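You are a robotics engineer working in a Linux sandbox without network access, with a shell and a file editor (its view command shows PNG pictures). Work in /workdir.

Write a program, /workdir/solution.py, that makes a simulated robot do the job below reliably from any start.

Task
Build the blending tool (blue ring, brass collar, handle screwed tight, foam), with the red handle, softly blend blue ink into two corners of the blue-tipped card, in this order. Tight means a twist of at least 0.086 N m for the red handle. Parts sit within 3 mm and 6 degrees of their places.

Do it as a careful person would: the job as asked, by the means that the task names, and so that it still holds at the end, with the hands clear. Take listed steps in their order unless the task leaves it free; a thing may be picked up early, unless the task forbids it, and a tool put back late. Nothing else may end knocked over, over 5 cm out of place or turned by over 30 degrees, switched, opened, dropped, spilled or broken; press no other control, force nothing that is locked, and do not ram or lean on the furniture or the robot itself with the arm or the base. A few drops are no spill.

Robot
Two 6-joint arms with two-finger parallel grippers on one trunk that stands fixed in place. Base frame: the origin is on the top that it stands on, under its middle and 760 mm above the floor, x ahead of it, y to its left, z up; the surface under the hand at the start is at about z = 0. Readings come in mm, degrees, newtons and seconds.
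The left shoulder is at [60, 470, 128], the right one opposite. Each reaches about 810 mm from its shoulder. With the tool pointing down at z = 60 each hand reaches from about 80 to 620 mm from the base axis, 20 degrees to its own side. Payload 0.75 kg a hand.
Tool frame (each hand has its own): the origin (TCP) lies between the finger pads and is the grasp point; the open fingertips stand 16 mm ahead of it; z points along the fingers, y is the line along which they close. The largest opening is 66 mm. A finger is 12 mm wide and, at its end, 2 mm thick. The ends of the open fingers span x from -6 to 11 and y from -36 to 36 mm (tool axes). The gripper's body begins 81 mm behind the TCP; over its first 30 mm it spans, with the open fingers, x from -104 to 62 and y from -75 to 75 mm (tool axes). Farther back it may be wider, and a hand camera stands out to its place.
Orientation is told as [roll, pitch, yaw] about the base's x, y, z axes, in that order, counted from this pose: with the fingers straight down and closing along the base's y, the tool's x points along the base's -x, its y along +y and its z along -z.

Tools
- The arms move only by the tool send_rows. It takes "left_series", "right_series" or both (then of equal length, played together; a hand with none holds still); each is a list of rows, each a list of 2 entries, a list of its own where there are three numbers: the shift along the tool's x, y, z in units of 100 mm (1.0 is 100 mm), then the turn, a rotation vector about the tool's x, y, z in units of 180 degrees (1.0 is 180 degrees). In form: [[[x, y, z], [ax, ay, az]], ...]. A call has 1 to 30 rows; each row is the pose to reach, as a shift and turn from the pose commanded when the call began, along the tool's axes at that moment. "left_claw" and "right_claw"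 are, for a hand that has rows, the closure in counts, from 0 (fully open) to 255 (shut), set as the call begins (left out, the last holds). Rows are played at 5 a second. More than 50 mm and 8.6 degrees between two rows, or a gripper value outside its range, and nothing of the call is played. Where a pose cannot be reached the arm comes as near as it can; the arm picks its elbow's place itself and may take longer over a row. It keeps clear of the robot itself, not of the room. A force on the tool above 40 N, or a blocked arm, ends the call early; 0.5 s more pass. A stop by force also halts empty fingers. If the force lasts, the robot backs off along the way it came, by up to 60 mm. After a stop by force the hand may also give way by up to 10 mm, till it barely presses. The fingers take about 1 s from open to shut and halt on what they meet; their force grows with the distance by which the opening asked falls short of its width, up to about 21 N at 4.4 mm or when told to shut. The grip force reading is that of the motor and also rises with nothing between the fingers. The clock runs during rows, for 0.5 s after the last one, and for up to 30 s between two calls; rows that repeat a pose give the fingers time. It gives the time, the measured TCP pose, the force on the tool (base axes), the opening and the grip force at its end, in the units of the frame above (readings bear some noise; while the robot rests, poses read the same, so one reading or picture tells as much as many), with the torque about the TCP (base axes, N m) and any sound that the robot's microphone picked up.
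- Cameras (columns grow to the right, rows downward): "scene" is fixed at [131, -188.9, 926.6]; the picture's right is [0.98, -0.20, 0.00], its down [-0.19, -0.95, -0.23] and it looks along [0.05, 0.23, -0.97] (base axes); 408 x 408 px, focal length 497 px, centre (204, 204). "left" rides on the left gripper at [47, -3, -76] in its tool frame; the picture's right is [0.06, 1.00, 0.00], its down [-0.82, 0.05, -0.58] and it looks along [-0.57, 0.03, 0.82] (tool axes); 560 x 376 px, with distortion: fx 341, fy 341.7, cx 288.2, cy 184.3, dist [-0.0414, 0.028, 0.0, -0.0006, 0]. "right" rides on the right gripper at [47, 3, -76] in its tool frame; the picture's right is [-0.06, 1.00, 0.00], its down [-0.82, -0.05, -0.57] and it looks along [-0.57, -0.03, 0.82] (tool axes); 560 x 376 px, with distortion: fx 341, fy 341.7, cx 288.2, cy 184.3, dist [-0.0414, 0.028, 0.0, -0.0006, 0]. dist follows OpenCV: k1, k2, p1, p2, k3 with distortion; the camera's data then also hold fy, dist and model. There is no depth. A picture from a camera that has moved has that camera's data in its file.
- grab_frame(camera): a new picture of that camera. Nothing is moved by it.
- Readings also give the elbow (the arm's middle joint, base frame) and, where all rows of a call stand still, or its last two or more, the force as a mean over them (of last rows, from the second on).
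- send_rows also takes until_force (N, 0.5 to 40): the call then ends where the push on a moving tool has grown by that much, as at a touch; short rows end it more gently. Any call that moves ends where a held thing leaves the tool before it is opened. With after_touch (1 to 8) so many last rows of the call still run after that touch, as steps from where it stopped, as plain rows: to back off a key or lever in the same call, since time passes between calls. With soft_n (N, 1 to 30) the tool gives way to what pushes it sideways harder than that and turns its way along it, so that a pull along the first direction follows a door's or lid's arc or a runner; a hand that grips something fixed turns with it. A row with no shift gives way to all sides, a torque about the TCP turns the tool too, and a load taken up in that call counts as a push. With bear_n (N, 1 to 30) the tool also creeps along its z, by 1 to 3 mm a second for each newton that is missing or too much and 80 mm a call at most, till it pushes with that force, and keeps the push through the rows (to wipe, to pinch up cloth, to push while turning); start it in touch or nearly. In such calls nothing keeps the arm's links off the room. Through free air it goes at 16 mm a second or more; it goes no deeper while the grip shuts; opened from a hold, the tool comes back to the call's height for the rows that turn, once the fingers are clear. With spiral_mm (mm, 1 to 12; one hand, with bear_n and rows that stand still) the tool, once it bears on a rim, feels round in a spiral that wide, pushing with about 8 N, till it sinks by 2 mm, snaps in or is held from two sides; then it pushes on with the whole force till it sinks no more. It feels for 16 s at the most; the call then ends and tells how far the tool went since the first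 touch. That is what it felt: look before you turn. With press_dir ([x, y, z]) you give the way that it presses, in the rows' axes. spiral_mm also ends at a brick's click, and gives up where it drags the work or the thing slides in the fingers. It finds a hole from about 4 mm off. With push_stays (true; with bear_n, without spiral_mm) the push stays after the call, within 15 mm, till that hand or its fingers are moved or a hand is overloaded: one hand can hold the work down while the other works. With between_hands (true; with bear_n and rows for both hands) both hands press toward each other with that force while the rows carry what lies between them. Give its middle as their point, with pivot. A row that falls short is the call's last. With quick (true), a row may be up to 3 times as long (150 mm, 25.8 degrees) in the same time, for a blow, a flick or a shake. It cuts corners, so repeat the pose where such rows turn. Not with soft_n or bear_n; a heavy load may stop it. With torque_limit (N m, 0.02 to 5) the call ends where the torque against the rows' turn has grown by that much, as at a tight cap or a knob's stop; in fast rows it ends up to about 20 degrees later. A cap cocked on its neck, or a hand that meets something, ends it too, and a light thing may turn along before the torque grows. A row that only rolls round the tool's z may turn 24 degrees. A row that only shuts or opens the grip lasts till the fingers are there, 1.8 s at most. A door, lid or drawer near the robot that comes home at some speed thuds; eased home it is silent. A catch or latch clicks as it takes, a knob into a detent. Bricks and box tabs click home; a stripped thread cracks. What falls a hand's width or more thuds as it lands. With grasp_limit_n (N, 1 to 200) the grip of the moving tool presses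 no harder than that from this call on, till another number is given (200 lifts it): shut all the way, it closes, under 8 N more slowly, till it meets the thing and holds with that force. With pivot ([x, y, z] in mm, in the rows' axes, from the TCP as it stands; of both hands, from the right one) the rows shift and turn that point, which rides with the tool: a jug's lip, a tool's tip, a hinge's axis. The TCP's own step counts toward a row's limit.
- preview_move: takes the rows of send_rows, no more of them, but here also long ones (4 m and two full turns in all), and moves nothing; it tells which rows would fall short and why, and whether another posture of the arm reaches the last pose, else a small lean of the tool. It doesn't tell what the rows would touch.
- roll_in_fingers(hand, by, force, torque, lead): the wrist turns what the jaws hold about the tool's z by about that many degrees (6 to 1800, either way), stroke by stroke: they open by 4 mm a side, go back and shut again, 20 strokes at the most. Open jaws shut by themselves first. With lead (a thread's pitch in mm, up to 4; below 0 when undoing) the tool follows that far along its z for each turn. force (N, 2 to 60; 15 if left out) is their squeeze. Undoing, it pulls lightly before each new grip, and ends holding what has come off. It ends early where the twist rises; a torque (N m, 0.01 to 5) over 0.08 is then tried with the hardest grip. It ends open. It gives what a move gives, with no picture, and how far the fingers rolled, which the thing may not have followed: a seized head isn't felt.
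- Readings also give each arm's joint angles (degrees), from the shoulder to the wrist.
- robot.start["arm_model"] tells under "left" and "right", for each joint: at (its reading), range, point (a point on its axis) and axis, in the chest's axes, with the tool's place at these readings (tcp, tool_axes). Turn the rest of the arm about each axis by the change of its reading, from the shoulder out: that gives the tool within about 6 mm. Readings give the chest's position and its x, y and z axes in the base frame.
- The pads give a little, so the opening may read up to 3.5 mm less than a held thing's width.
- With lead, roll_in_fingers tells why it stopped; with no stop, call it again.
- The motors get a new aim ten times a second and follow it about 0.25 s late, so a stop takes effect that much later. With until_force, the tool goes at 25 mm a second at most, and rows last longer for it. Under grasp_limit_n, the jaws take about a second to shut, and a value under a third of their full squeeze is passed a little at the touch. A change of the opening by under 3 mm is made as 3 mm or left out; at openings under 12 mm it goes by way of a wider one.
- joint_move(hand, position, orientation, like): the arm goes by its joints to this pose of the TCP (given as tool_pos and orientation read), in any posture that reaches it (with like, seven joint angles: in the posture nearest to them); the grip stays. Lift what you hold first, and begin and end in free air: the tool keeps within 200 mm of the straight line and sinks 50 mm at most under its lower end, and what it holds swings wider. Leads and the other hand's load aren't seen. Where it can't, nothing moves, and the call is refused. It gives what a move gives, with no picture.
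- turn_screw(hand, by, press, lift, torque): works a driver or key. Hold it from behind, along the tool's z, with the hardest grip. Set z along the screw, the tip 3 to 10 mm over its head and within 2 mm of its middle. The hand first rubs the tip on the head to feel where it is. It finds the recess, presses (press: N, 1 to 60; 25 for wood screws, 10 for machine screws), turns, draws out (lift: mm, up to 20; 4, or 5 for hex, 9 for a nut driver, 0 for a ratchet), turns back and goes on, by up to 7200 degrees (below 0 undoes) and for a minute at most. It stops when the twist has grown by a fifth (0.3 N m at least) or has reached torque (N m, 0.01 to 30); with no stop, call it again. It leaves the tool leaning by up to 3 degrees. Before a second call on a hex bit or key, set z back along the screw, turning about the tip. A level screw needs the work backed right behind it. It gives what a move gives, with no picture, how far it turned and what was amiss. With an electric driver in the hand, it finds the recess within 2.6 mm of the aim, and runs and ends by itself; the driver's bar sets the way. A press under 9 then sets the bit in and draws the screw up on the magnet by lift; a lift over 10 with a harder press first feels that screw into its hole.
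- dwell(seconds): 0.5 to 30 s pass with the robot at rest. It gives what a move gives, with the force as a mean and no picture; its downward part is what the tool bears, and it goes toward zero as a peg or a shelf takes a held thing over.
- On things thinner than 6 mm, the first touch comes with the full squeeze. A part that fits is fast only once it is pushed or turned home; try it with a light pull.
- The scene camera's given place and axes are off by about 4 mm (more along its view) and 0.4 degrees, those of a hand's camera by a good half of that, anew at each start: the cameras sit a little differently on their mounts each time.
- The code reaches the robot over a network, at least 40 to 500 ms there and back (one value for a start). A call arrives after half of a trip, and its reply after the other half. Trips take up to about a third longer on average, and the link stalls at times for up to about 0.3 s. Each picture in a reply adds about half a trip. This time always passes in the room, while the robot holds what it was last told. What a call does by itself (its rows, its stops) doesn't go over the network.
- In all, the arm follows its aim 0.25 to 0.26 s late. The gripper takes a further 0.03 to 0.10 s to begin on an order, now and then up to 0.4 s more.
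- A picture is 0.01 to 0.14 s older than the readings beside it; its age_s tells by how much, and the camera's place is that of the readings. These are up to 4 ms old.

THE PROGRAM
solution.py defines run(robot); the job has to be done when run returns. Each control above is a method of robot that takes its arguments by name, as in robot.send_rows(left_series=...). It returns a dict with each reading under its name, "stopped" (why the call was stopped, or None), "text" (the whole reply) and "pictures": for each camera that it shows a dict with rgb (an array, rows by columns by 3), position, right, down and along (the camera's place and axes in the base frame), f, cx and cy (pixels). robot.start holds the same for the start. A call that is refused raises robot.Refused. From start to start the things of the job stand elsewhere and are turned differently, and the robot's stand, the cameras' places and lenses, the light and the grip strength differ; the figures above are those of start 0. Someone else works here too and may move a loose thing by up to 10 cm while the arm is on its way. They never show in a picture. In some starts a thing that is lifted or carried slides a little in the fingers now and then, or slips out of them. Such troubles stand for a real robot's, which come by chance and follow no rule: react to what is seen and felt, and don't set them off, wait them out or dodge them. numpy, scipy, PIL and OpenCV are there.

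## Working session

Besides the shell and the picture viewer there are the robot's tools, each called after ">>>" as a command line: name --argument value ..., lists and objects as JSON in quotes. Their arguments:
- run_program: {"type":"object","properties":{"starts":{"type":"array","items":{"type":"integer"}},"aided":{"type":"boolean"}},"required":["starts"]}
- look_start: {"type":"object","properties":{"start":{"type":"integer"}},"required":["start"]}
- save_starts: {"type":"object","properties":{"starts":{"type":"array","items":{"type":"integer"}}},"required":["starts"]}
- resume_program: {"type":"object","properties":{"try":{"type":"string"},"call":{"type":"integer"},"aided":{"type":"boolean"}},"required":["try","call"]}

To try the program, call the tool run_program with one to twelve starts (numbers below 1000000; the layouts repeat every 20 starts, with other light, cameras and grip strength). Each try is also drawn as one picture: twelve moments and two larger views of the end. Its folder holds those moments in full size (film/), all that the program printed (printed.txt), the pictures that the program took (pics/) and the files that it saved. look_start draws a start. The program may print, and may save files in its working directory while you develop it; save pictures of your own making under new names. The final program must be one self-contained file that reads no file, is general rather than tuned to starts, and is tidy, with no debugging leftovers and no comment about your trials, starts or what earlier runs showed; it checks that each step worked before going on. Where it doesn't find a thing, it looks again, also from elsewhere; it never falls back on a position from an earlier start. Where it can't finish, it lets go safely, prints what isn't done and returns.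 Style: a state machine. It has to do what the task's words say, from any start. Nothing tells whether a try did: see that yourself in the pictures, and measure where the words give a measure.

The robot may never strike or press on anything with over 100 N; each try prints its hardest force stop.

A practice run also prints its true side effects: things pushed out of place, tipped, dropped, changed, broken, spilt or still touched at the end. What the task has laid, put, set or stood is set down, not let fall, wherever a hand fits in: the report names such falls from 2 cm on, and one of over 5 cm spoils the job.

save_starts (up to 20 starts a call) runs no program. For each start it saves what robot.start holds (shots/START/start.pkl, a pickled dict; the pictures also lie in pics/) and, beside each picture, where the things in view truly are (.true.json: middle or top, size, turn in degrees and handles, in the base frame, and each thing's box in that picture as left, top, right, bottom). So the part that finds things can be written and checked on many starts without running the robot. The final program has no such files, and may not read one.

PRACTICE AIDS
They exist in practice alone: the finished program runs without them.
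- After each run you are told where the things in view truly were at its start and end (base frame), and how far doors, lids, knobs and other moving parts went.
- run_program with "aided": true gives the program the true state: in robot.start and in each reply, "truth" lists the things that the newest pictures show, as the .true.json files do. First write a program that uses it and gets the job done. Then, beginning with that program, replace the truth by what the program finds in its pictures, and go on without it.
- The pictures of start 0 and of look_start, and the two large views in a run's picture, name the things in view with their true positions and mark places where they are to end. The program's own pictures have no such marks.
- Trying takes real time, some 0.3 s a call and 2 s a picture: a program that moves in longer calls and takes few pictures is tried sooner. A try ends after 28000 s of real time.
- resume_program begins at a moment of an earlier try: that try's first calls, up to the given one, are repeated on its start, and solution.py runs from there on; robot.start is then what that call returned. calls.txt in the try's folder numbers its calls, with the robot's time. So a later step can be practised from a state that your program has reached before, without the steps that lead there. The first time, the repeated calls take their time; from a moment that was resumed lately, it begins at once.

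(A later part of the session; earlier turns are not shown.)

```bash
cd /workdir && cat src/25_body.py src/45_parts.py src/50_room.py src/70_grasp.py
```

```text
# ---------------------------------------------------------------- the room that a hand takes up

def hand_boxes(width):
    """The hand as boxes in its tool frame: lowest and highest x, y, z of each."""
    w = width / 2
    boxes = [((-38, -77, -112), (28, 77, -75)), ((28, -22, -112), (64, 22, -70)),
             ((-120, -30, -145), (-38, 30, -92)), ((-38, -38, -215), (38, 38, -112))]
    for z0, z1, x0, x1, thick in ((8, 16, -5, 10, 4), (-8, 8, -12, 13, 11), (-24, -8, -19, 17, 20),
                                  (-40, -24, -26, 20, 28), (-75, -40, -36, 26, 40)):
        boxes += [((x0, w, z0), (x1, w + thick, z1)), ((x0, -w - thick, z0), (x1, -w, z1))]
    return np.array(boxes, float)


@functools.lru_cache(None)
def hand_points(width):
    """Points all over the boxes of the hand, closer together at the fingertips."""
    points = []
    for low, high in hand_boxes(width):
        pitch = 4.0 if high[2] > 10 else 14.0
        ticks = [np.linspace(a, b, 1 + math.ceil((b - a) / pitch)) for a, b in zip(low, high)]
        grid = np.stack(np.meshgrid(*ticks), -1).reshape(-1, 3)
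        points.append(grid[((grid == low) | (grid == high)).any(1)])
    return np.concatenate(points)

# ---------------------------------------------------------------- the parts, and finding them

class Part:
    """A thing to look for.

    `patches` are circles on it (height, radius) that show its colour. Each of `rests` is a way to
    lie: its tilt, and the level of the coloured spot over the table and over the part's foot.
    """

    def __init__(self, name, shape, colour, patches, rests):
        self.name, self.shape, self.colour, self.patches, self.rests = name, shape, colour, patches, rests
        self.levels = sorted({level for _, level, _ in rests})
        self.border = colour if name == "red handle" else None

    def sights(self, shots):
        return [(shot, self.shape, self.border) for shot in shots]

    def held_sights(self, shot):
        """What shows of the part between the fingers: its edges beyond them, and all of a handle's outline."""
        if self.colour != "red":
            return self.sights([shot])
        handle = (shot.unmasked(), HANDLE.shape.raised(self.shape.height - HANDLE.shape.height), "red")
        return [handle] + self.sights([shot]) * (self is not HANDLE)

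    def middle(self, fit):
        return fit.at(self.shape.height / 2)

    def poses(self, spot):
        for tilt, level, height in self.rests:
            if level == spot[2]:
                turns = [0] if not tilt else range(0, 360, 15 if self.shape.height > 30 else 45)
                for yaw in turns:
                    axis = math.cos(math.radians(tilt)) * UP + math.sin(math.radians(tilt)) * heading(yaw)
                    yield Fit(spot - height * axis, axis)

    def tint(self, shots, fit):
        """How well the part's colour shows where the fit puts it; glare may spoil it in some of the shots."""
        points, shares = Shape(self.patches, []).skin(fit), []
        for shot in shots:
            uv, shown = shot.project(points), shot.shows(points)
            glare = (sample(shot.image, uv)[:, :2].min(1) > 225) * 0.6 * (self.colour == "brass")
            if shown.mean() > 0.33:
                shares.append(np.maximum(sample(shot.likeness(self.colour), uv), glare)[shown].mean())
        return (max(shares) + np.mean(shares)) / 2 if shares else 0.0

    def fit(self, shots, pose, windows=(2, 1.5, 1, 0.7, 0.5, 0.5)):
        """Refine a pose; a part that turns out to stand upright, or to rest on the table or the board, is held to that."""
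        sights = self.sights(shots)
        fit = refine(sights, pose, windows, (6, 6, 25 if pose.tilt > 1 else 0.01))
        if pose.tilt > 1 and fit.tilt < 9:
            fit = refine(sights, Fit(self.middle(fit) - UP * self.shape.height / 2), windows[-3:], (3, 3, 0.01))
        axis = unit(at_height(fit.axis, 0.01)) if self is HANDLE and fit.tilt > 86 else fit.axis
        resting = Fit(self.middle(fit) - axis * self.shape.height / 2, axis)
        lowest = self.shape.skin(resting)[:, 2].min()
        drop = min(lowest, lowest - BOARD_TOP, key=abs)
        if abs(drop) > 3.0:
            return fit
        resting = refine(sights, Fit(resting.foot - drop * UP, axis), windows[-4:], (3, 0.02, 0.01))
        return resting if resting.support > fit.support - (0.2 if fit.tilt < 1 else 0.07) else fit

    def merit(self, shots, fit):
        lowest = self.shape.skin(fit)[:, 2].min()
        tint = min(1.0, self.tint(shots, fit) / (0.4 if self.colour == "brass" else 0.75))
        afloat = self in STACKS and min(abs(lowest), abs(lowest - BOARD_TOP)) > 2.2
        return (fit.support * (0.3 + 0.7 * tint ** 2) * (0.95 if fit.tilt > 1 else 1.0) * (0.7 if afloat else 1.0)
                * (lowest > -3.0))

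    def spots(self, shots, near, reach):
        """Places where the part's colour shows in a patch of about its size."""
        found = []
        for level in self.levels:
            share = top_view(shots, self.colour, level)[0]
            sigma = 0.6 * self.shape.radius / CELL
            score = (blur(share, sigma) - blur(share, 2.5 * sigma)) * (np.linalg.norm(GRID - near[:2], axis=-1) < reach)
            peaks = (score == cv2.dilate(score, np.ones((13, 13)))) & (score > 0.06)
            found += [(score[y, x], at_height(GRID[y, x], level)) for y, x in np.argwhere(peaks)]
        return [spot for _, spot in sorted(found, key=lambda entry: -entry[0])[:6]]

    def find(self, shots, near, reach):
        """Fits of the part within `reach` mm of a place, the likeliest first."""
        fits = []
        for spot in self.spots(shots, near, reach) + [at_height(near, level) for level in self.levels]:
            views = sorted((shot for shot in shots if shot.shows(spot)[0]), key=lambda shot: norm(shot.p - spot))[:3]
            poses = [scan(views, self.shape, pose, 12 if self.border else 7, self.border) for pose in self.poses(spot)]
            for pose in sorted(poses, key=lambda pose: -pose.support - 0.1 * (pose.tilt < 1))[:4] if views else []:
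                fit = self.fit(views, pose)
                fits.append(Fit(fit.foot, fit.axis, self.merit(views, fit) * (1.0 if len(views) > 1 else 0.8)))
        return sorted(fits, key=lambda fit: -fit.support)


def top_view(shots, colour, level):
    """The share of the shots in which each cell of a level has that colour, and how many show it."""
    points = np.dstack([GRID, np.full(GRID_SHAPE, level)])
    total, count = np.zeros((2,) + GRID_SHAPE, np.float32)
    for shot in shots:
        uv = shot.project(points)
        shown = shot.inside(uv, 2) * sample(shot.free, uv) * (np.linalg.norm(points - shot.p, axis=-1) < 2.2 * shot.p[2])
        total, count = total + shown * sample(shot.likeness(colour), uv), count + shown
    return (total / np.maximum(count, 1)).astype(np.float32), count


HEAD_TOP, RING_TOP, COLLAR_TOP, STUD_TOP, FOAM_THICKNESS, BOARD_TOP = 19.0, 27.0, 35.0, 43.0, 5.6, 9.0
HEAD_SHAPE = Shape([(0, 15.4), (18, 15.6), (19, 14.4), (19, 2.5), (42, 2.5), (43, 1.6)], [(0, 15.4), (18, 15.6), (43, 1.6)])
HANDLE_SHAPE = Shape([(0, 8.5), (5, 8.5), (9, 8.8), (11.5, 8.5), (15, 7.2), (19, 6.5), (23, 6.4), (28, 6.8), (34, 7.75),
                      (40, 8.5), (45, 8.95), (50, 8.55), (53.5, 7.1), (55.3, 5), (56, 2)], [(0, 8.5)])

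RING = Part("blue ring", washer(12.5, 8, 2.7), "blue", [(4, 7)], [(0, 11, 7), (35, 11, 4), (90, 11, 4)])
COLLAR = Part("brass collar", washer(9.5, 8, 2.6), "brass", [(4, 4.5)], [(0, 9, 7), (35, 9, 4), (90, 9, 4)])
HANDLE = Part("red handle", HANDLE_SHAPE, "red", [(4, 4), (22, 3), (45, 4)], [(90, 12, 36), (0, 45, 45)])
FOAM = Part("foam", washer(15.4, FOAM_THICKNESS), "grey", [(FOAM_THICKNESS, 8)], [(0, 14, 5), (0, 5, 5)])
HEAD = Part("wooden head", HEAD_SHAPE, "wood", [(19, 10)], [(0, 19, 19)])
WITH_RING = Part("head with the ring", HEAD.shape.under(RING.shape, HEAD_TOP), "blue", [(27, 7)], [(0, 27, 27)])
WITH_COLLAR = Part("head with the collar", WITH_RING.shape.under(COLLAR.shape, RING_TOP), "brass", [(35, 6.5)], [(0, 35, 35)])
WITH_HANDLE = Part("tool", WITH_COLLAR.shape.under(HANDLE.shape, COLLAR_TOP), "red", [(42, 4), (80, 4)], [(0, 80, 80), (99, 12, 70)])
WITH_FOAM = Part("tool with the foam", FOAM.shape.under(WITH_HANDLE.shape, FOAM_THICKNESS), "red", [(48, 4), (85, 4)],
                 [(0, 85, 85), (99, 12, 76)])
STACKS = [HEAD, WITH_RING, WITH_COLLAR, WITH_HANDLE, WITH_FOAM]


# ---------------------------------------------------------------- flat things: board, card and ink pad

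class Slab:
    """A flat, oblong thing. Its coloured outline reaches from the level `foot` up to `top`."""

    def __init__(self, name, size, colour, foot, top):
        self.name, self.colour, self.foot, self.top = name, colour, foot, top
        self.half, self.height = np.array(size[:2]) / 2, size[2]

    def track(self, shots, place, windows=(14, 10, 6, 3, 2, 1.5)):
        """Move a place onto the border of the slab's colour."""
        ticks = np.linspace(-0.9, 0.9, 21)
        flat = np.array([(t, side) for t in ticks for side in (-1, 1)] + [(side, t) for t in ticks for side in (-1, 1)])
        for window in windows:
            H, g, agree, seen = np.diag([0.01, 0.01, 20.0]), np.zeros(3), 0.0, 0
            for shot in shots:
                points, outs = place.at(flat * self.half), np.trunc(flat) @ place.axes
                points[:, 2] = np.where(((shot.p - points) * outs).sum(1) > 0, self.foot, self.top)
                shown = shot.shows(points)
                if not shown.any():
                    continue
                points, outs, uv = points[shown], outs[shown], shot.project(points[shown])
                offset, strength = edge_offsets(shot, uv, (shot.project(points + 0.5 * outs) - uv), 2 * window, self.colour)
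                offset = offset / 2
                J = np.c_[outs[:, :2], np.cross(points - place.centre, outs)[:, 2]]
                weight = strength / (1 + (offset / (0.5 * window)) ** 2)
                H, g = H + J.T @ (J * weight[:, None]), g + J.T @ (weight * offset)
                agree, seen = agree + (strength * (np.abs(offset) < 2.0)).sum(), seen + len(uv)
            step = np.linalg.solve(H, g)
            place = Place(self, place.centre + [step[0], step[1], 0], place.yaw + math.degrees(step[2]),
                          agree / max(seen, 0.4 * len(flat)))
        return place

    def find(self, shots):
        """Places of slabs like this one in the shots, the clearest first."""
        mask = (top_view(shots, self.colour, self.top)[0] > 0.5).astype(np.uint8)
        places = []
        for contour in cv2.findContours(cv2.morphologyEx(mask, cv2.MORPH_OPEN, np.ones((5, 5))),
                                        cv2.RETR_EXTERNAL, cv2.CHAIN_APPROX_SIMPLE)[0]:
            centre, sides, yaw = cv2.minAreaRect(contour)
            if 0.5 < cv2.contourArea(contour) * CELL ** 2 / (4 * self.half.prod()) < 1.6:
                place = Place(self, at_height(GRID_ORIGIN + CELL * np.array(centre), self.top), yaw + 90 * (sides[1] > sides[0]))
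                place = self.track(shots, place)
                inner = place.at(np.random.default_rng(0).uniform(-0.8, 0.8, (60, 2)) * self.half)
                filled = on_grid(mask.astype(np.float32), inner).mean()
                places.append(Place(self, place.centre, place.yaw, place.support * min(1.0, filled / 0.75)))
        return sorted((place for place in places if place.support > 0.45), key=lambda place: -place.support)


class Place:
    """Where a slab lies, and the share of its edges that the pictures confirm."""

    def __init__(self, slab, centre, yaw, support=0.0):
        self.slab, self.centre, self.yaw, self.support = slab, centre, yaw, support
        self.axes = np.array([heading(yaw), heading(yaw + 90)])

    def at(self, local):
        return self.centre + np.asarray(local, float) @ self.axes

    def beyond(self, points):
        """How far points lie outside the slab's edges, seen from above."""
        past = np.abs((points - self.centre) @ self.axes.T) - self.slab.half
        return gap_of(past[..., 0], past[..., 1])


def on_grid(image, points):
    return sample(image, (points[:, :2] - GRID_ORIGIN) / CELL)


FELT, FRAME = Slab("parts board", (99, 99, BOARD_TOP), "felt", BOARD_TOP, BOARD_TOP), 5.5
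CARD = Slab("blue-tipped card", (139.7, 108, 0.5), "white", 0.0, 0.5)
PAD = Slab("open ink pad", (94, 66, 15), "black", 0.0, 5.0)
CORNERS = np.array([(1, 1), (-1, 1), (-1, -1), (1, -1)])


def corner_tints(shots, card):
    """How blue each corner of the card is (log of blue over red, counted from the card's white); NaN if unseen."""
    def paper(shot, local):
        """The blueness of the points that show paper, their share, and the share of those that are overexposed."""
        points = card.at(local)
        colour, red = sample(shot.colour, shot.project(points)), sample(shot.image, shot.project(points))[:, 0]
        good = shot.shows(points) & (colour[:, 0] > 0.25) & (colour[:, 1] < -0.12)
        return -(colour[good, 1] + colour[good, 2]), good.mean(), (red[good] > 250).sum() / max(good.sum(), 1)

    inset = np.array([(a, b) for a in range(3, 17) for b in range(3, 17) if a + b <= 21])
    middle = np.array([(a, b) for a in range(-66, 67, 4) for b in range(-50, 51, 4)])
    tints = np.full((len(shots), 4), np.nan)
    for row, shot in zip(tints, shots):
        white, share, overexposed = paper(shot, middle)
        for k, corner in enumerate(CORNERS if share > 0.25 else []):
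            blue, share, _ = paper(shot, corner * (CARD.half - inset))
            if share > 0.7:
                row[k] = (blue.mean() - np.percentile(white, 35)) * (1 + 0.25 * overexposed)
    return np.array([max((tint for tint in column if tint == tint), default=np.nan) for column in tints.T])


# ---------------------------------------------------------------- the room

class Room:
    """What is known of the table: the job's things at their places, and where other things stand."""
    LOW, HIGH = 35.0, 55.0

    def __init__(self):
        self.floor = np.zeros(GRID_SHAPE, bool)
        self.fits, self.places, self.foreign, self.pictures = {}, {}, None, 0

    def chart(self, shots):
        share, count = top_view(shots, "table", 0.0)
        self.floor = np.where(count > 0.5, share > 0.62, self.floor)
        self.foreign = None

    def note(self, part, fit):
        """Enter a part's place; the cells that it hides count as bare."""
        self.fits[part] = fit
        outline = (part.shape.skin(fit, 11)[:, :2] - GRID_ORIGIN) / CELL
        self.floor |= cv2.fillConvexPoly(np.zeros(GRID_SHAPE, np.uint8), cv2.convexHull(outline.astype(np.int32)), 1) > 0
        self.foreign = None

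    def note_slab(self, place):
        self.places[place.slab] = place
        self.floor |= place.beyond(np.dstack([GRID, np.zeros(GRID_SHAPE)])) < (FRAME + 9 if place.slab is FELT else 3)
        self.foreign = None

    def foreign_maps(self):
        """Distances from other things; slim ones are taken to be low, broad ones high."""
        if self.foreign is None:
            self.foreign, taken = [], 1 - self.floor.astype(np.uint8)
            for steps, height in ((((cv2.MORPH_OPEN, 3), (cv2.MORPH_CLOSE, 11)), self.LOW), (((cv2.MORPH_OPEN, 31),), self.HIGH)):
                for step, size in steps:
                    taken = cv2.morphologyEx(taken, step, cv2.getStructuringElement(cv2.MORPH_ELLIPSE, (size, size)))
                away, within = (np.minimum(cv2.distanceTransform(mask, cv2.DIST_L2, 3), 500) for mask in (1 - taken, taken))
                self.foreign.append((CELL * (away - within), height))
        return self.foreign

    def known_gaps(self, points, without=None):
        """The distances of a cloud of points from each known thing."""
        x, y, z = points.T
        radius, from_arms = np.hypot(x, y), np.hypot(x - 50, np.abs(y) - 470)
        gaps = [radius.min() - 35, gap_of(radius - 52, z - 35).min(), gap_of(from_arms - 110, z - 100).min()]
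        for slab, place in self.places.items():
            if slab is not CARD:
                gaps.append(gap_of(place.beyond(points) - FRAME * (slab is FELT), z - slab.height + 1).min())
        for part, fit in self.fits.items():
            if part is not without:
                gaps.append(part.shape.distance(fit, points))
        return np.array(gaps)

    def foreign_gaps(self, points):
        return np.array([gap_of(on_grid(away, points), points[:, 2] - height).min() for away, height in self.foreign_maps()])

    def gap(self, points, without=None):
        return min(self.known_gaps(points, without).min(), self.foreign_gaps(points).min())

    def ease(self, points, without=None, enough=12.0):
        """How roomy it is for a cloud of points: 0 at best, below -100 where it meets a known thing."""
        known = self.known_gaps(points, without)
        return ((np.minimum(known, enough) - enough).sum() + 200 * min(known.min(), 0) - 100 * (known.min() < 0)
                + (np.clip(self.foreign_gaps(points), -enough, enough) - enough).sum())

    def level(self, points):
        """The height of the ground under points."""
        return BOARD_TOP * (self.places[FELT].beyond(points) < FRAME)


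# ---------------------------------------------------------------- ways to grasp the parts

def disc_grasps(part, fit):
    """Grasps across a level diameter, with the fingers as nearly along the axis as there is room for."""
    axis = fit.axis if fit.axis[2] >= 0 else -fit.axis
    middle, on_rim = fit.at(min(part.shape.height, HEAD_TOP) / 2), fit.tilt > 60
    if fit.tilt < 1:
        ways = [(0.0, tool_pose(yaw)) for yaw in range(0, 360, 15)]
    else:
        leans = [0.0] if on_rim else np.linspace(min(fit.tilt, 42), 0, 4)
        ways = [((leans[0] - lean) / 2, tool_pose(bearing(axis) + 90 * (1 + side), side * lean))
                for lean in leans for side in (-1, 1)]
    points = [(0, 3, 13.5), (8, 3, 14.5)]
    if on_rim:
        points = [(abs(x - 2.5) + 2 * (z - 11), x, z) for x in (-1, 1, 2.5, 4, 6) for z in (11, 13)]
    for cost, R in ways:
        for more, x, z in points:
            for play in (14, 8):
                yield cost + more + 14 - play, middle - R @ [x, 0, z], R, 2 * part.shape.radius + play


def lying_grasps(part, fit):
    """Slanting grasps on the lying handle or tool, from which the wrist can stand it up, and plumb ones to move it."""
    point = fit.at(43.0 if part is HANDLE else part.shape.height - HANDLE.shape.height + 8)
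    rise = math.degrees(math.asin(fit.axis[2]))
    for side, most, leans in ((-1, 68, (20, 25, 30, 35, 40)), (1, 48, (30, 36, 42, 47))):
        for lean in leans:
            left = 90 - lean - rise
            for askew in (0, -9, 9) if left <= most else ():
                R = tool_pose(bearing(fit.axis) + 90 * (1 + side) + askew, side * lean)
                for depth in (9.5, 11.0):
                    cost = abs(askew) + max(0, left + 8 - most) + 4 * (depth - 9.5) + 3 * (side > 0)
                    yield cost, point - R @ [3, 0, depth], R, 34
    for yaw in (0, 180):
        R = tool_pose(bearing(fit.axis) + yaw)
        for height in (0, 2.5, 5):
            for width in (34, 28):
                yield 74 - width + height, point - R @ [3, 0, 8 + height], R, width


def ferrule_point(part, fit, R):
    """Where the tool goes for its fingertips to hold the upright handle just above its foot."""
    return fit.at(part.shape.height - HANDLE.shape.height + 19.0) - R[:, 0]


def upright_grasps(part, fit):
    for yaw in range(0, 360, 30):
        R = tool_pose(yaw)
        yield 0.0, ferrule_point(part, fit, R), R, 34
```

```bash
cd /workdir && cat dev/ck.py dev/mk.sh dev/x1.py dev/fake.py tmp/t16.py tmp/t17.py
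```

```text
import pickle, time, os
np.set_printoptions(precision=2,suppress=True,linewidth=250,legacy='1.25')
RESUME=None
LIMIT_T,LIMIT_F=2000,5
class Abort(BaseException): pass
ROBOT=None
class Rec:
    """dev wrapper: logs every call"""
    def __init__(s,robot):
        s._r=robot; s.start=robot.start; s.Refused=robot.Refused; s.log=[]; s.n=0; s.T={}; s.t=0; s.eat(robot.start)
    def eat(s,o):
        s.t=o.get('time_s',s.t)
        for t in o.get('truth',[]): s.T[t['name']]=t
        for l in o.get('text','').split('\n'):
            if ('sound' in l or 'heard' in l) and 'none' not in l.lower(): trace('SOUND',s.n,l[:150])
    def __getattr__(s,name):
        f=getattr(s._r,name)
        def g(**kw):
            s.n+=1; o=f(**kw); s.eat(o); return o
        return g
CONST={k:v for k,v in list(globals().items()) if isinstance(v,(Part,Slab))}
class Pk(pickle.Pickler):
    def persistent_id(s,o):
        if isinstance(o,Rec): return 'robot'
        if isinstance(o,(Part,Slab)): return [k for k,v in CONST.items() if v is o][0]
        if isinstance(o,State): return 'State.'+o.name
    def reducer_override(s,o):
        if isinstance(o,type) or type(o).__name__ not in globals() or not isinstance(globals()[type(o).__name__],type) or isinstance(o,Rotation): return NotImplemented
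        return (dict,(),None,None,iter([('__cls__',type(o).__name__),('d',{k:v for k,v in o.__dict__.items() if k not in('grain','maps','image','free','colour','foreign')})]))
def revive(o,memo):
    if isinstance(o,dict) and '__cls__' in o:
        if id(o) not in memo:
            c=globals()[o['__cls__']]; x=memo[id(o)]=c.__new__(c)
            x.__dict__.update({k:revive(v,memo) for k,v in o['d'].items()})
            if c is View: x.grain=None
            if c is Room: x.foreign=None; x.__dict__.setdefault('pictures',0)
            if c is Shot: x.prepare()
        return memo[id(o)]
    if isinstance(o,collections.Counter): return o
    if isinstance(o,dict): return {k:revive(v,memo) for k,v in o.items()}
    if isinstance(o,(list,tuple)): return type(o)(revive(v,memo) for v in o)
    return o
def dump(name,o): Pk(open(name,'wb')).dump(o)
def load(name,robot=None):
    u=type('U',(pickle.Unpickler,),{'persistent_load':lambda s,p:robot if p=='robot' else eval(p)})(open(name,'rb')); raw=u.load(); return revive(raw,{})
def show(a): return '%.2f'%a if isinstance(a,(float,np.floating)) else str(a).replace('array','')
LOG=[]
def trace(*a,fits=None):
    line=' '.join(map(show,a))
    if fits and ROBOT: line+=f' #{len(ROBOT.log)}'; ROBOT.log.append((line,fits))
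    LOG.append(line)
    if ROBOT: open('trace.txt','a').write(line+'\n')
    elif os.environ.get('TRACE'): print(line)
def mark(job):
    r=job.robot
    T=' '.join(f"{k[-4:]}{np.array(r.T[k]['centre'],int).tolist()}t{r.T[k]['tilt']}y{r.T[k]['yaw']:.0f}".replace(' ','') for k in('wooden head','blue ring','brass collar','red handle','fresh foam disc') if k in r.T)
    trace(f'== {job.state.name} call {r.n} t{r.t:.0f} p{job.room.pictures}',T)
    if r.t>LIMIT_T or sum(job.failures.values())>=LIMIT_F: raise Abort()
    if job.state not in(State.CALIBRATE,State.SURVEY): dump(f'ck{r.n}.pkl',(r.n,r.T,job))
_print=print
def print(*a,**k):
    _print(*a,**k)
    if ROBOT: trace('!!',*a)
import sys
MOVES=[]
_send=Arm.send
def send_logged(a,aims,rest=3,**o):
    q0=a.q.copy()
    try: _send(a,aims,rest,**o)
    finally:
        f=sys._getframe(1); names=[]
        while f and len(names)<6: names.append(f.f_code.co_name); f=f.f_back
        r=a.reply; MOVES.append(dict(n=ROBOT and ROBOT.n,hand=a.hand,by=[n for n in names if n!='send'],q0=q0,aims=np.array(aims[-3:]),rest=rest,q=a.q.copy(),lag=a.lag.copy(),pose=a.pose(),J=a.chain.jacobian(a.q),F=r.get(a.hand+'_ft_force'),w=a.width,load=getattr(a,'grip',None) and a.grip.part.name))
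Arm.send=send_logged
def run(robot):
    global ROBOT
    ROBOT=robot=Rec(robot)
    try:
        if RESUME:
            robot.n,T,job=load('/workdir/runs/'+RESUME+'.pkl',robot); robot.T={**T,**robot.T}
        else: job=Job(robot)
        job.run(); trace('== end call',robot.n)
    except Abort: trace('ABORT')
    finally: dump('log.pkl',robot.log); pickle.dump(MOVES,open('moves.pkl','wb'))
cd /workdir; cat src/*.py dev/ck.py dev/viz.py > dev/s.py
cat src/*.py dev/ck.py > solution.py
if [ -n "$1" ]; then echo "RESUME='$1'" >> solution.py; fi
if [ -n "$2" ]; then cat $2 >> solution.py; fi
python -m py_compile solution.py

LIMIT_T,LIMIT_F=1500,3
def x_stud(self, roll, seat):
    hand, stack = self.right, self.room.fits[self.stack]
    R = self.stud_axes(stack, roll)
    goal = lambda h: stack.at(h) - R @ hand.grip.foot
    def look():
        nonlocal stack
        shot = hand.shoot()
        seen = refine(self.stack.sights([shot]), stack, (4, 3, 2, 1.5, 1, 0.7, 0.5), (3, 0.05, 0.01))
        T=ROBOT.T
        trace("stud", R.T@(seen.foot - stack.foot), seen.support, 'true', T['wooden head']['centre'], T['wooden head']['tilt'], T['red handle']['centre'], T['red handle']['tilt'], fits=(shot, self.stack, seen))
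        if seen.support<0.4: raise Abort()
        stack = seen
    hand.travel(goal(STUD_TOP + 26), R); look(); R = hand.grip.upright(R)
    def off(h): return R.T @ (hand.locus(hand.grip.foot)[0] - stack.at(h))
    # policies in free air
    foot=hand.grip.foot; rng=np.random.default_rng(0)
    for k in range(5):
        for pol in (0,1,2):
            g=stack.at(STUD_TOP+20)+np.r_[rng.uniform(-15,15,2),0]; p=g-R@foot; t0=ROBOT.t
            hand.move(p+28*UP,R,step=7)
            if pol==2: m=hand.home_in(p,R,foot,2.5,0.5,1)
            else:
                hand.hover(p,R,7); hand.trim(g,foot,0.5,3)
                if pol==1: hand.aim_fix=1; a=hand.aim.copy(); a[3:5]=(hand.q+hand.lag.mean(0))[3:5]; hand.send([a],0)
                m=hand.steer(g,foot)[1]; hand.lower(g[2]+2.5,foot,push=10)
            m1=hand.steer(g,foot)[1]; hand.lower(g[2]-0.5,foot,step=2,push=10)
            trace('pol',pol,m,m1,hand.steer(g,foot)[1],'z',hand.locus(foot)[0][2]-g[2],'t',ROBOT.t-t0)
    for mode,nudge in [('plain',(0,0)),('plain',(0,0)),('plain',(-1,0)),('spiral',(1.5,0)),('spiral',(-2,0)),('spiral',(0,1.5)),('spiral',(1,-1.5)),('spiral',(0,0)),('spiral',(2,2))]:
        hand.move(goal(STUD_TOP + 26), R, step=7); look(); R = hand.grip.upright(R); foot=hand.grip.foot
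        t0=ROBOT.t
        miss=hand.home_in(goal(STUD_TOP)+R[:,:2]@nudge,R,foot,2.0,0.5,3 if mode=='plain' else 1)
        trace('##',mode,nudge,'over',off(STUD_TOP))
        if mode=='plain': look(); trace('over2',off(STUD_TOP))
        hand.lower(stack.at(STUD_TOP - 5)[2], foot, step=1.8, push=3.5 if mode=='plain' else 2.0)
        trace('rest',off(STUD_TOP))
        if mode=='spiral' and off(STUD_TOP)[2]<2.5:
            r=ROBOT.send_rows(right_series=[[[0,0,0],[0,0,0]]]*3,bear_n=5,spiral_mm=4)
            hand.read(r); trace('TEXT',r['stopped'],[l for l in r['text'].split('\n') if not l.startswith(('left_','right_','chest','truth'))][:6],r['right_ft_force'])
            hand.aim=hand.q+hand.lag.mean(0); hand.aim[1]=hand.q[1]+hand.lag[1,1]+0.008
            trace('after',off(STUD_TOP),'t',ROBOT.t-t0,'lagtab',np.degrees(hand.lag.mean(0)))
        look(); trace('in contact',off(STUD_TOP))
    hand.move(goal(STUD_TOP + 26), R, step=7); look()
    raise Abort()
_run=run
def run(robot):
    global RESUME
    if [t for t in robot.start['truth'] if t['name']=='wooden head'][0]['centre'][1]>-100: RESUME='046_start45/ck145'; Job.onto_stud=x_stud
    else: RESUME='046_start44/ck382'
    _load=load
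    def load2(n,r):
        o=_load(n,r); o[2].turns=4.0; o[2].depth=1.8; o[2].failures.clear(); return o
    globals()['load']=load2
    _run(robot)
# ideal robot without pictures, for dry runs of motion code
import pickle,numpy as np
from scipy.spatial.transform import Rotation
class Fake:
    class Refused(Exception): pass
    def __init__(s,S,k=2):
        s.S=S; s.start=pickle.load(open(f'/workdir/shots/{k}/start.pkl','rb')); s.c={h:S.Chain(s.start,h) for h in('left','right')}; s.q={h:c.home.copy() for h,c in s.c.items()}; s.w={'left':66,'right':66}
    def reply(s):
        o={'stopped':None,'text':'','time_s':0}
        for h,c in s.c.items():
            p,R=c.forward(s.q[h]); o[h+'_tool_pos']=p; o[h+'_orientation']=Rotation.from_matrix(R@s.S.TOOL_DOWN).as_euler('xyz',degrees=True); o[h+'_joint angles']=np.insert(np.degrees(s.q[h]),2,0); o[h+'_width']=s.w[h]; o[h+'_moment']=np.zeros(3)
        return o
    def dwell(s,**k): return s.reply()
    def send_rows(s,**k):
        for h,c in s.c.items():
            p,R=c.forward(s.q[h])
            for d,w in k.get(h+'_series',[]): s.q[h]=c.inverse(p+R@np.array(d)*100,R@s.S.turn(np.array(w)*np.pi),s.q[h])
        return s.reply()
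import sys,os; os.environ['TRACE']='1'; sys.path.insert(0,'/workdir/dev')
import s as S
from s import *
from fake import Fake
F=Fake(S,4); n,T,job=load('runs/046_start44/ck453.pkl',F)
h=job.left; F.q['left']=h.aim.copy(); F.w['left']=16.5; h.lag*=0; h.read(F.reply())
R=job.brush_axes(np.array([300,100,0.])); p=np.array([300,100,0.5])-R@h.grip.foot
h.travel(p+30*UP,R); print(h.home_in(p,R,h.grip.foot,2.5,.7,3))
_s=F.send_rows
def sr(**k):
    c=F.c['left']; p0,R0=c.forward(F.q['left']); q=F.q['left']
    out=[]
    for d,w in k['left_series']:
        q=c.inverse(p0+R0@np.array(d)*100,R0@turn(np.array(w)*np.pi),q); out.append(R.T@(h.locus(h.grip.foot,q)[0]-[300,100,.5]))
    print(np.array(out).round(1).tolist()); return _s(**k)
F.send_rows=sr
h.stroke(p,R,8,2); h.stroke(p+[10,5,0],R,-8,2)
try: h.touch(p,R,2.5)
except Trouble as t: print(t)
import pickle,numpy as np
d=np.degrees
sets=[]
for run in ('046_start44','046_start45','048_start44','047_start45'):
    M=pickle.load(open(f'runs/{run}/moves.pkl','rb'))
    for h in ('left','right'):
        S=[]
        for m in M:
            if m['hand']!=h or m['by'][0]!='follow' or 'brush' in m['by'][:2] or len(m['aims'])<2: continue
            A=m['aims']; st=A[-1]-A[-2]
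            way=np.where(np.abs(st)>3e-4,np.sign(st),0)
            way=np.where(way==0,np.sign(m['q']-m['q0'])*(np.abs(m['q']-m['q0'])>0.005),way)
            S.append((way,d(A[-1]-m['q']),m['J'][2]/400,m['J'][2]*np.pi/180,m['by'][1],d(m['lag'])))
        if S: sets.append(S)
def ev(name,f):
    E=[];Z=[]
    for S in sets:
        for k,(e,s) in enumerate(zip(f(S),S)):
            if k>8 and s[0][1] and s[0][2]: E.append(e); Z.append(e[1:5]@s[3][1:5])
    E=np.array(E);Z=np.abs(Z); print(f'{name:28s}',np.sqrt((E**2).mean(0)).round(2),'z med/p90/p99',np.percentile(Z,[50,90,99]).round(1),len(Z))
def table(g,o,c):
    def f(S):
        L=S[0][5].copy()
        for way,seen,*_ in S:
            e=np.zeros(6)
            for j in np.nonzero(way)[0]:
                k=int(way[j]>0); e[j]=seen[j]-L[k,j]; ch=np.clip(e[j],-c,c); L[k,j]+=g*ch; L[1-k,j]+=o*ch
            yield e
    return f
def kal(q,r=0.2,pl=1.0,pw=0.4):
    def f(S):
        X=np.zeros((6,4)); X[:,0]=S[0][5].mean(0); X[:,1]=np.diff(S[0][5],axis=0)/2; P=[np.diag([1,.3,pl,pw])**2 for _ in range(6)]
        for way,seen,lev,*_ in S:
            e=np.zeros(6)
            for j in np.nonzero(way)[0]:
                l=abs(lev[j])-0.8*(j in(1,2))
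                h=np.array([1,way[j],lev[j]+0.8*(j in (1,2)),way[j]*l]); P[j][0,0]+=q*q; P[j][1,1]+=(q/4)**2
                e[j]=seen[j]-h@X[j]; K=P[j]@h/(h@P[j]@h+r*r); X[j]+=K*e[j]; P[j]-=np.outer(K,h@P[j])
            yield e
    return f
ev('now',table(.45,.25,.57)); ev('.6 .45',table(.6,.45,1.2)); ev('.3 .2',table(.3,.2,1))
for q in (0.02,0.05,0.1): ev(f'kal {q}',kal(q)); ev(f'kal {q} nolever',kal(q,.2,1e-3,1e-3)); ev(f'kal {q} nowidth',kal(q,.2,1,1e-3))
```

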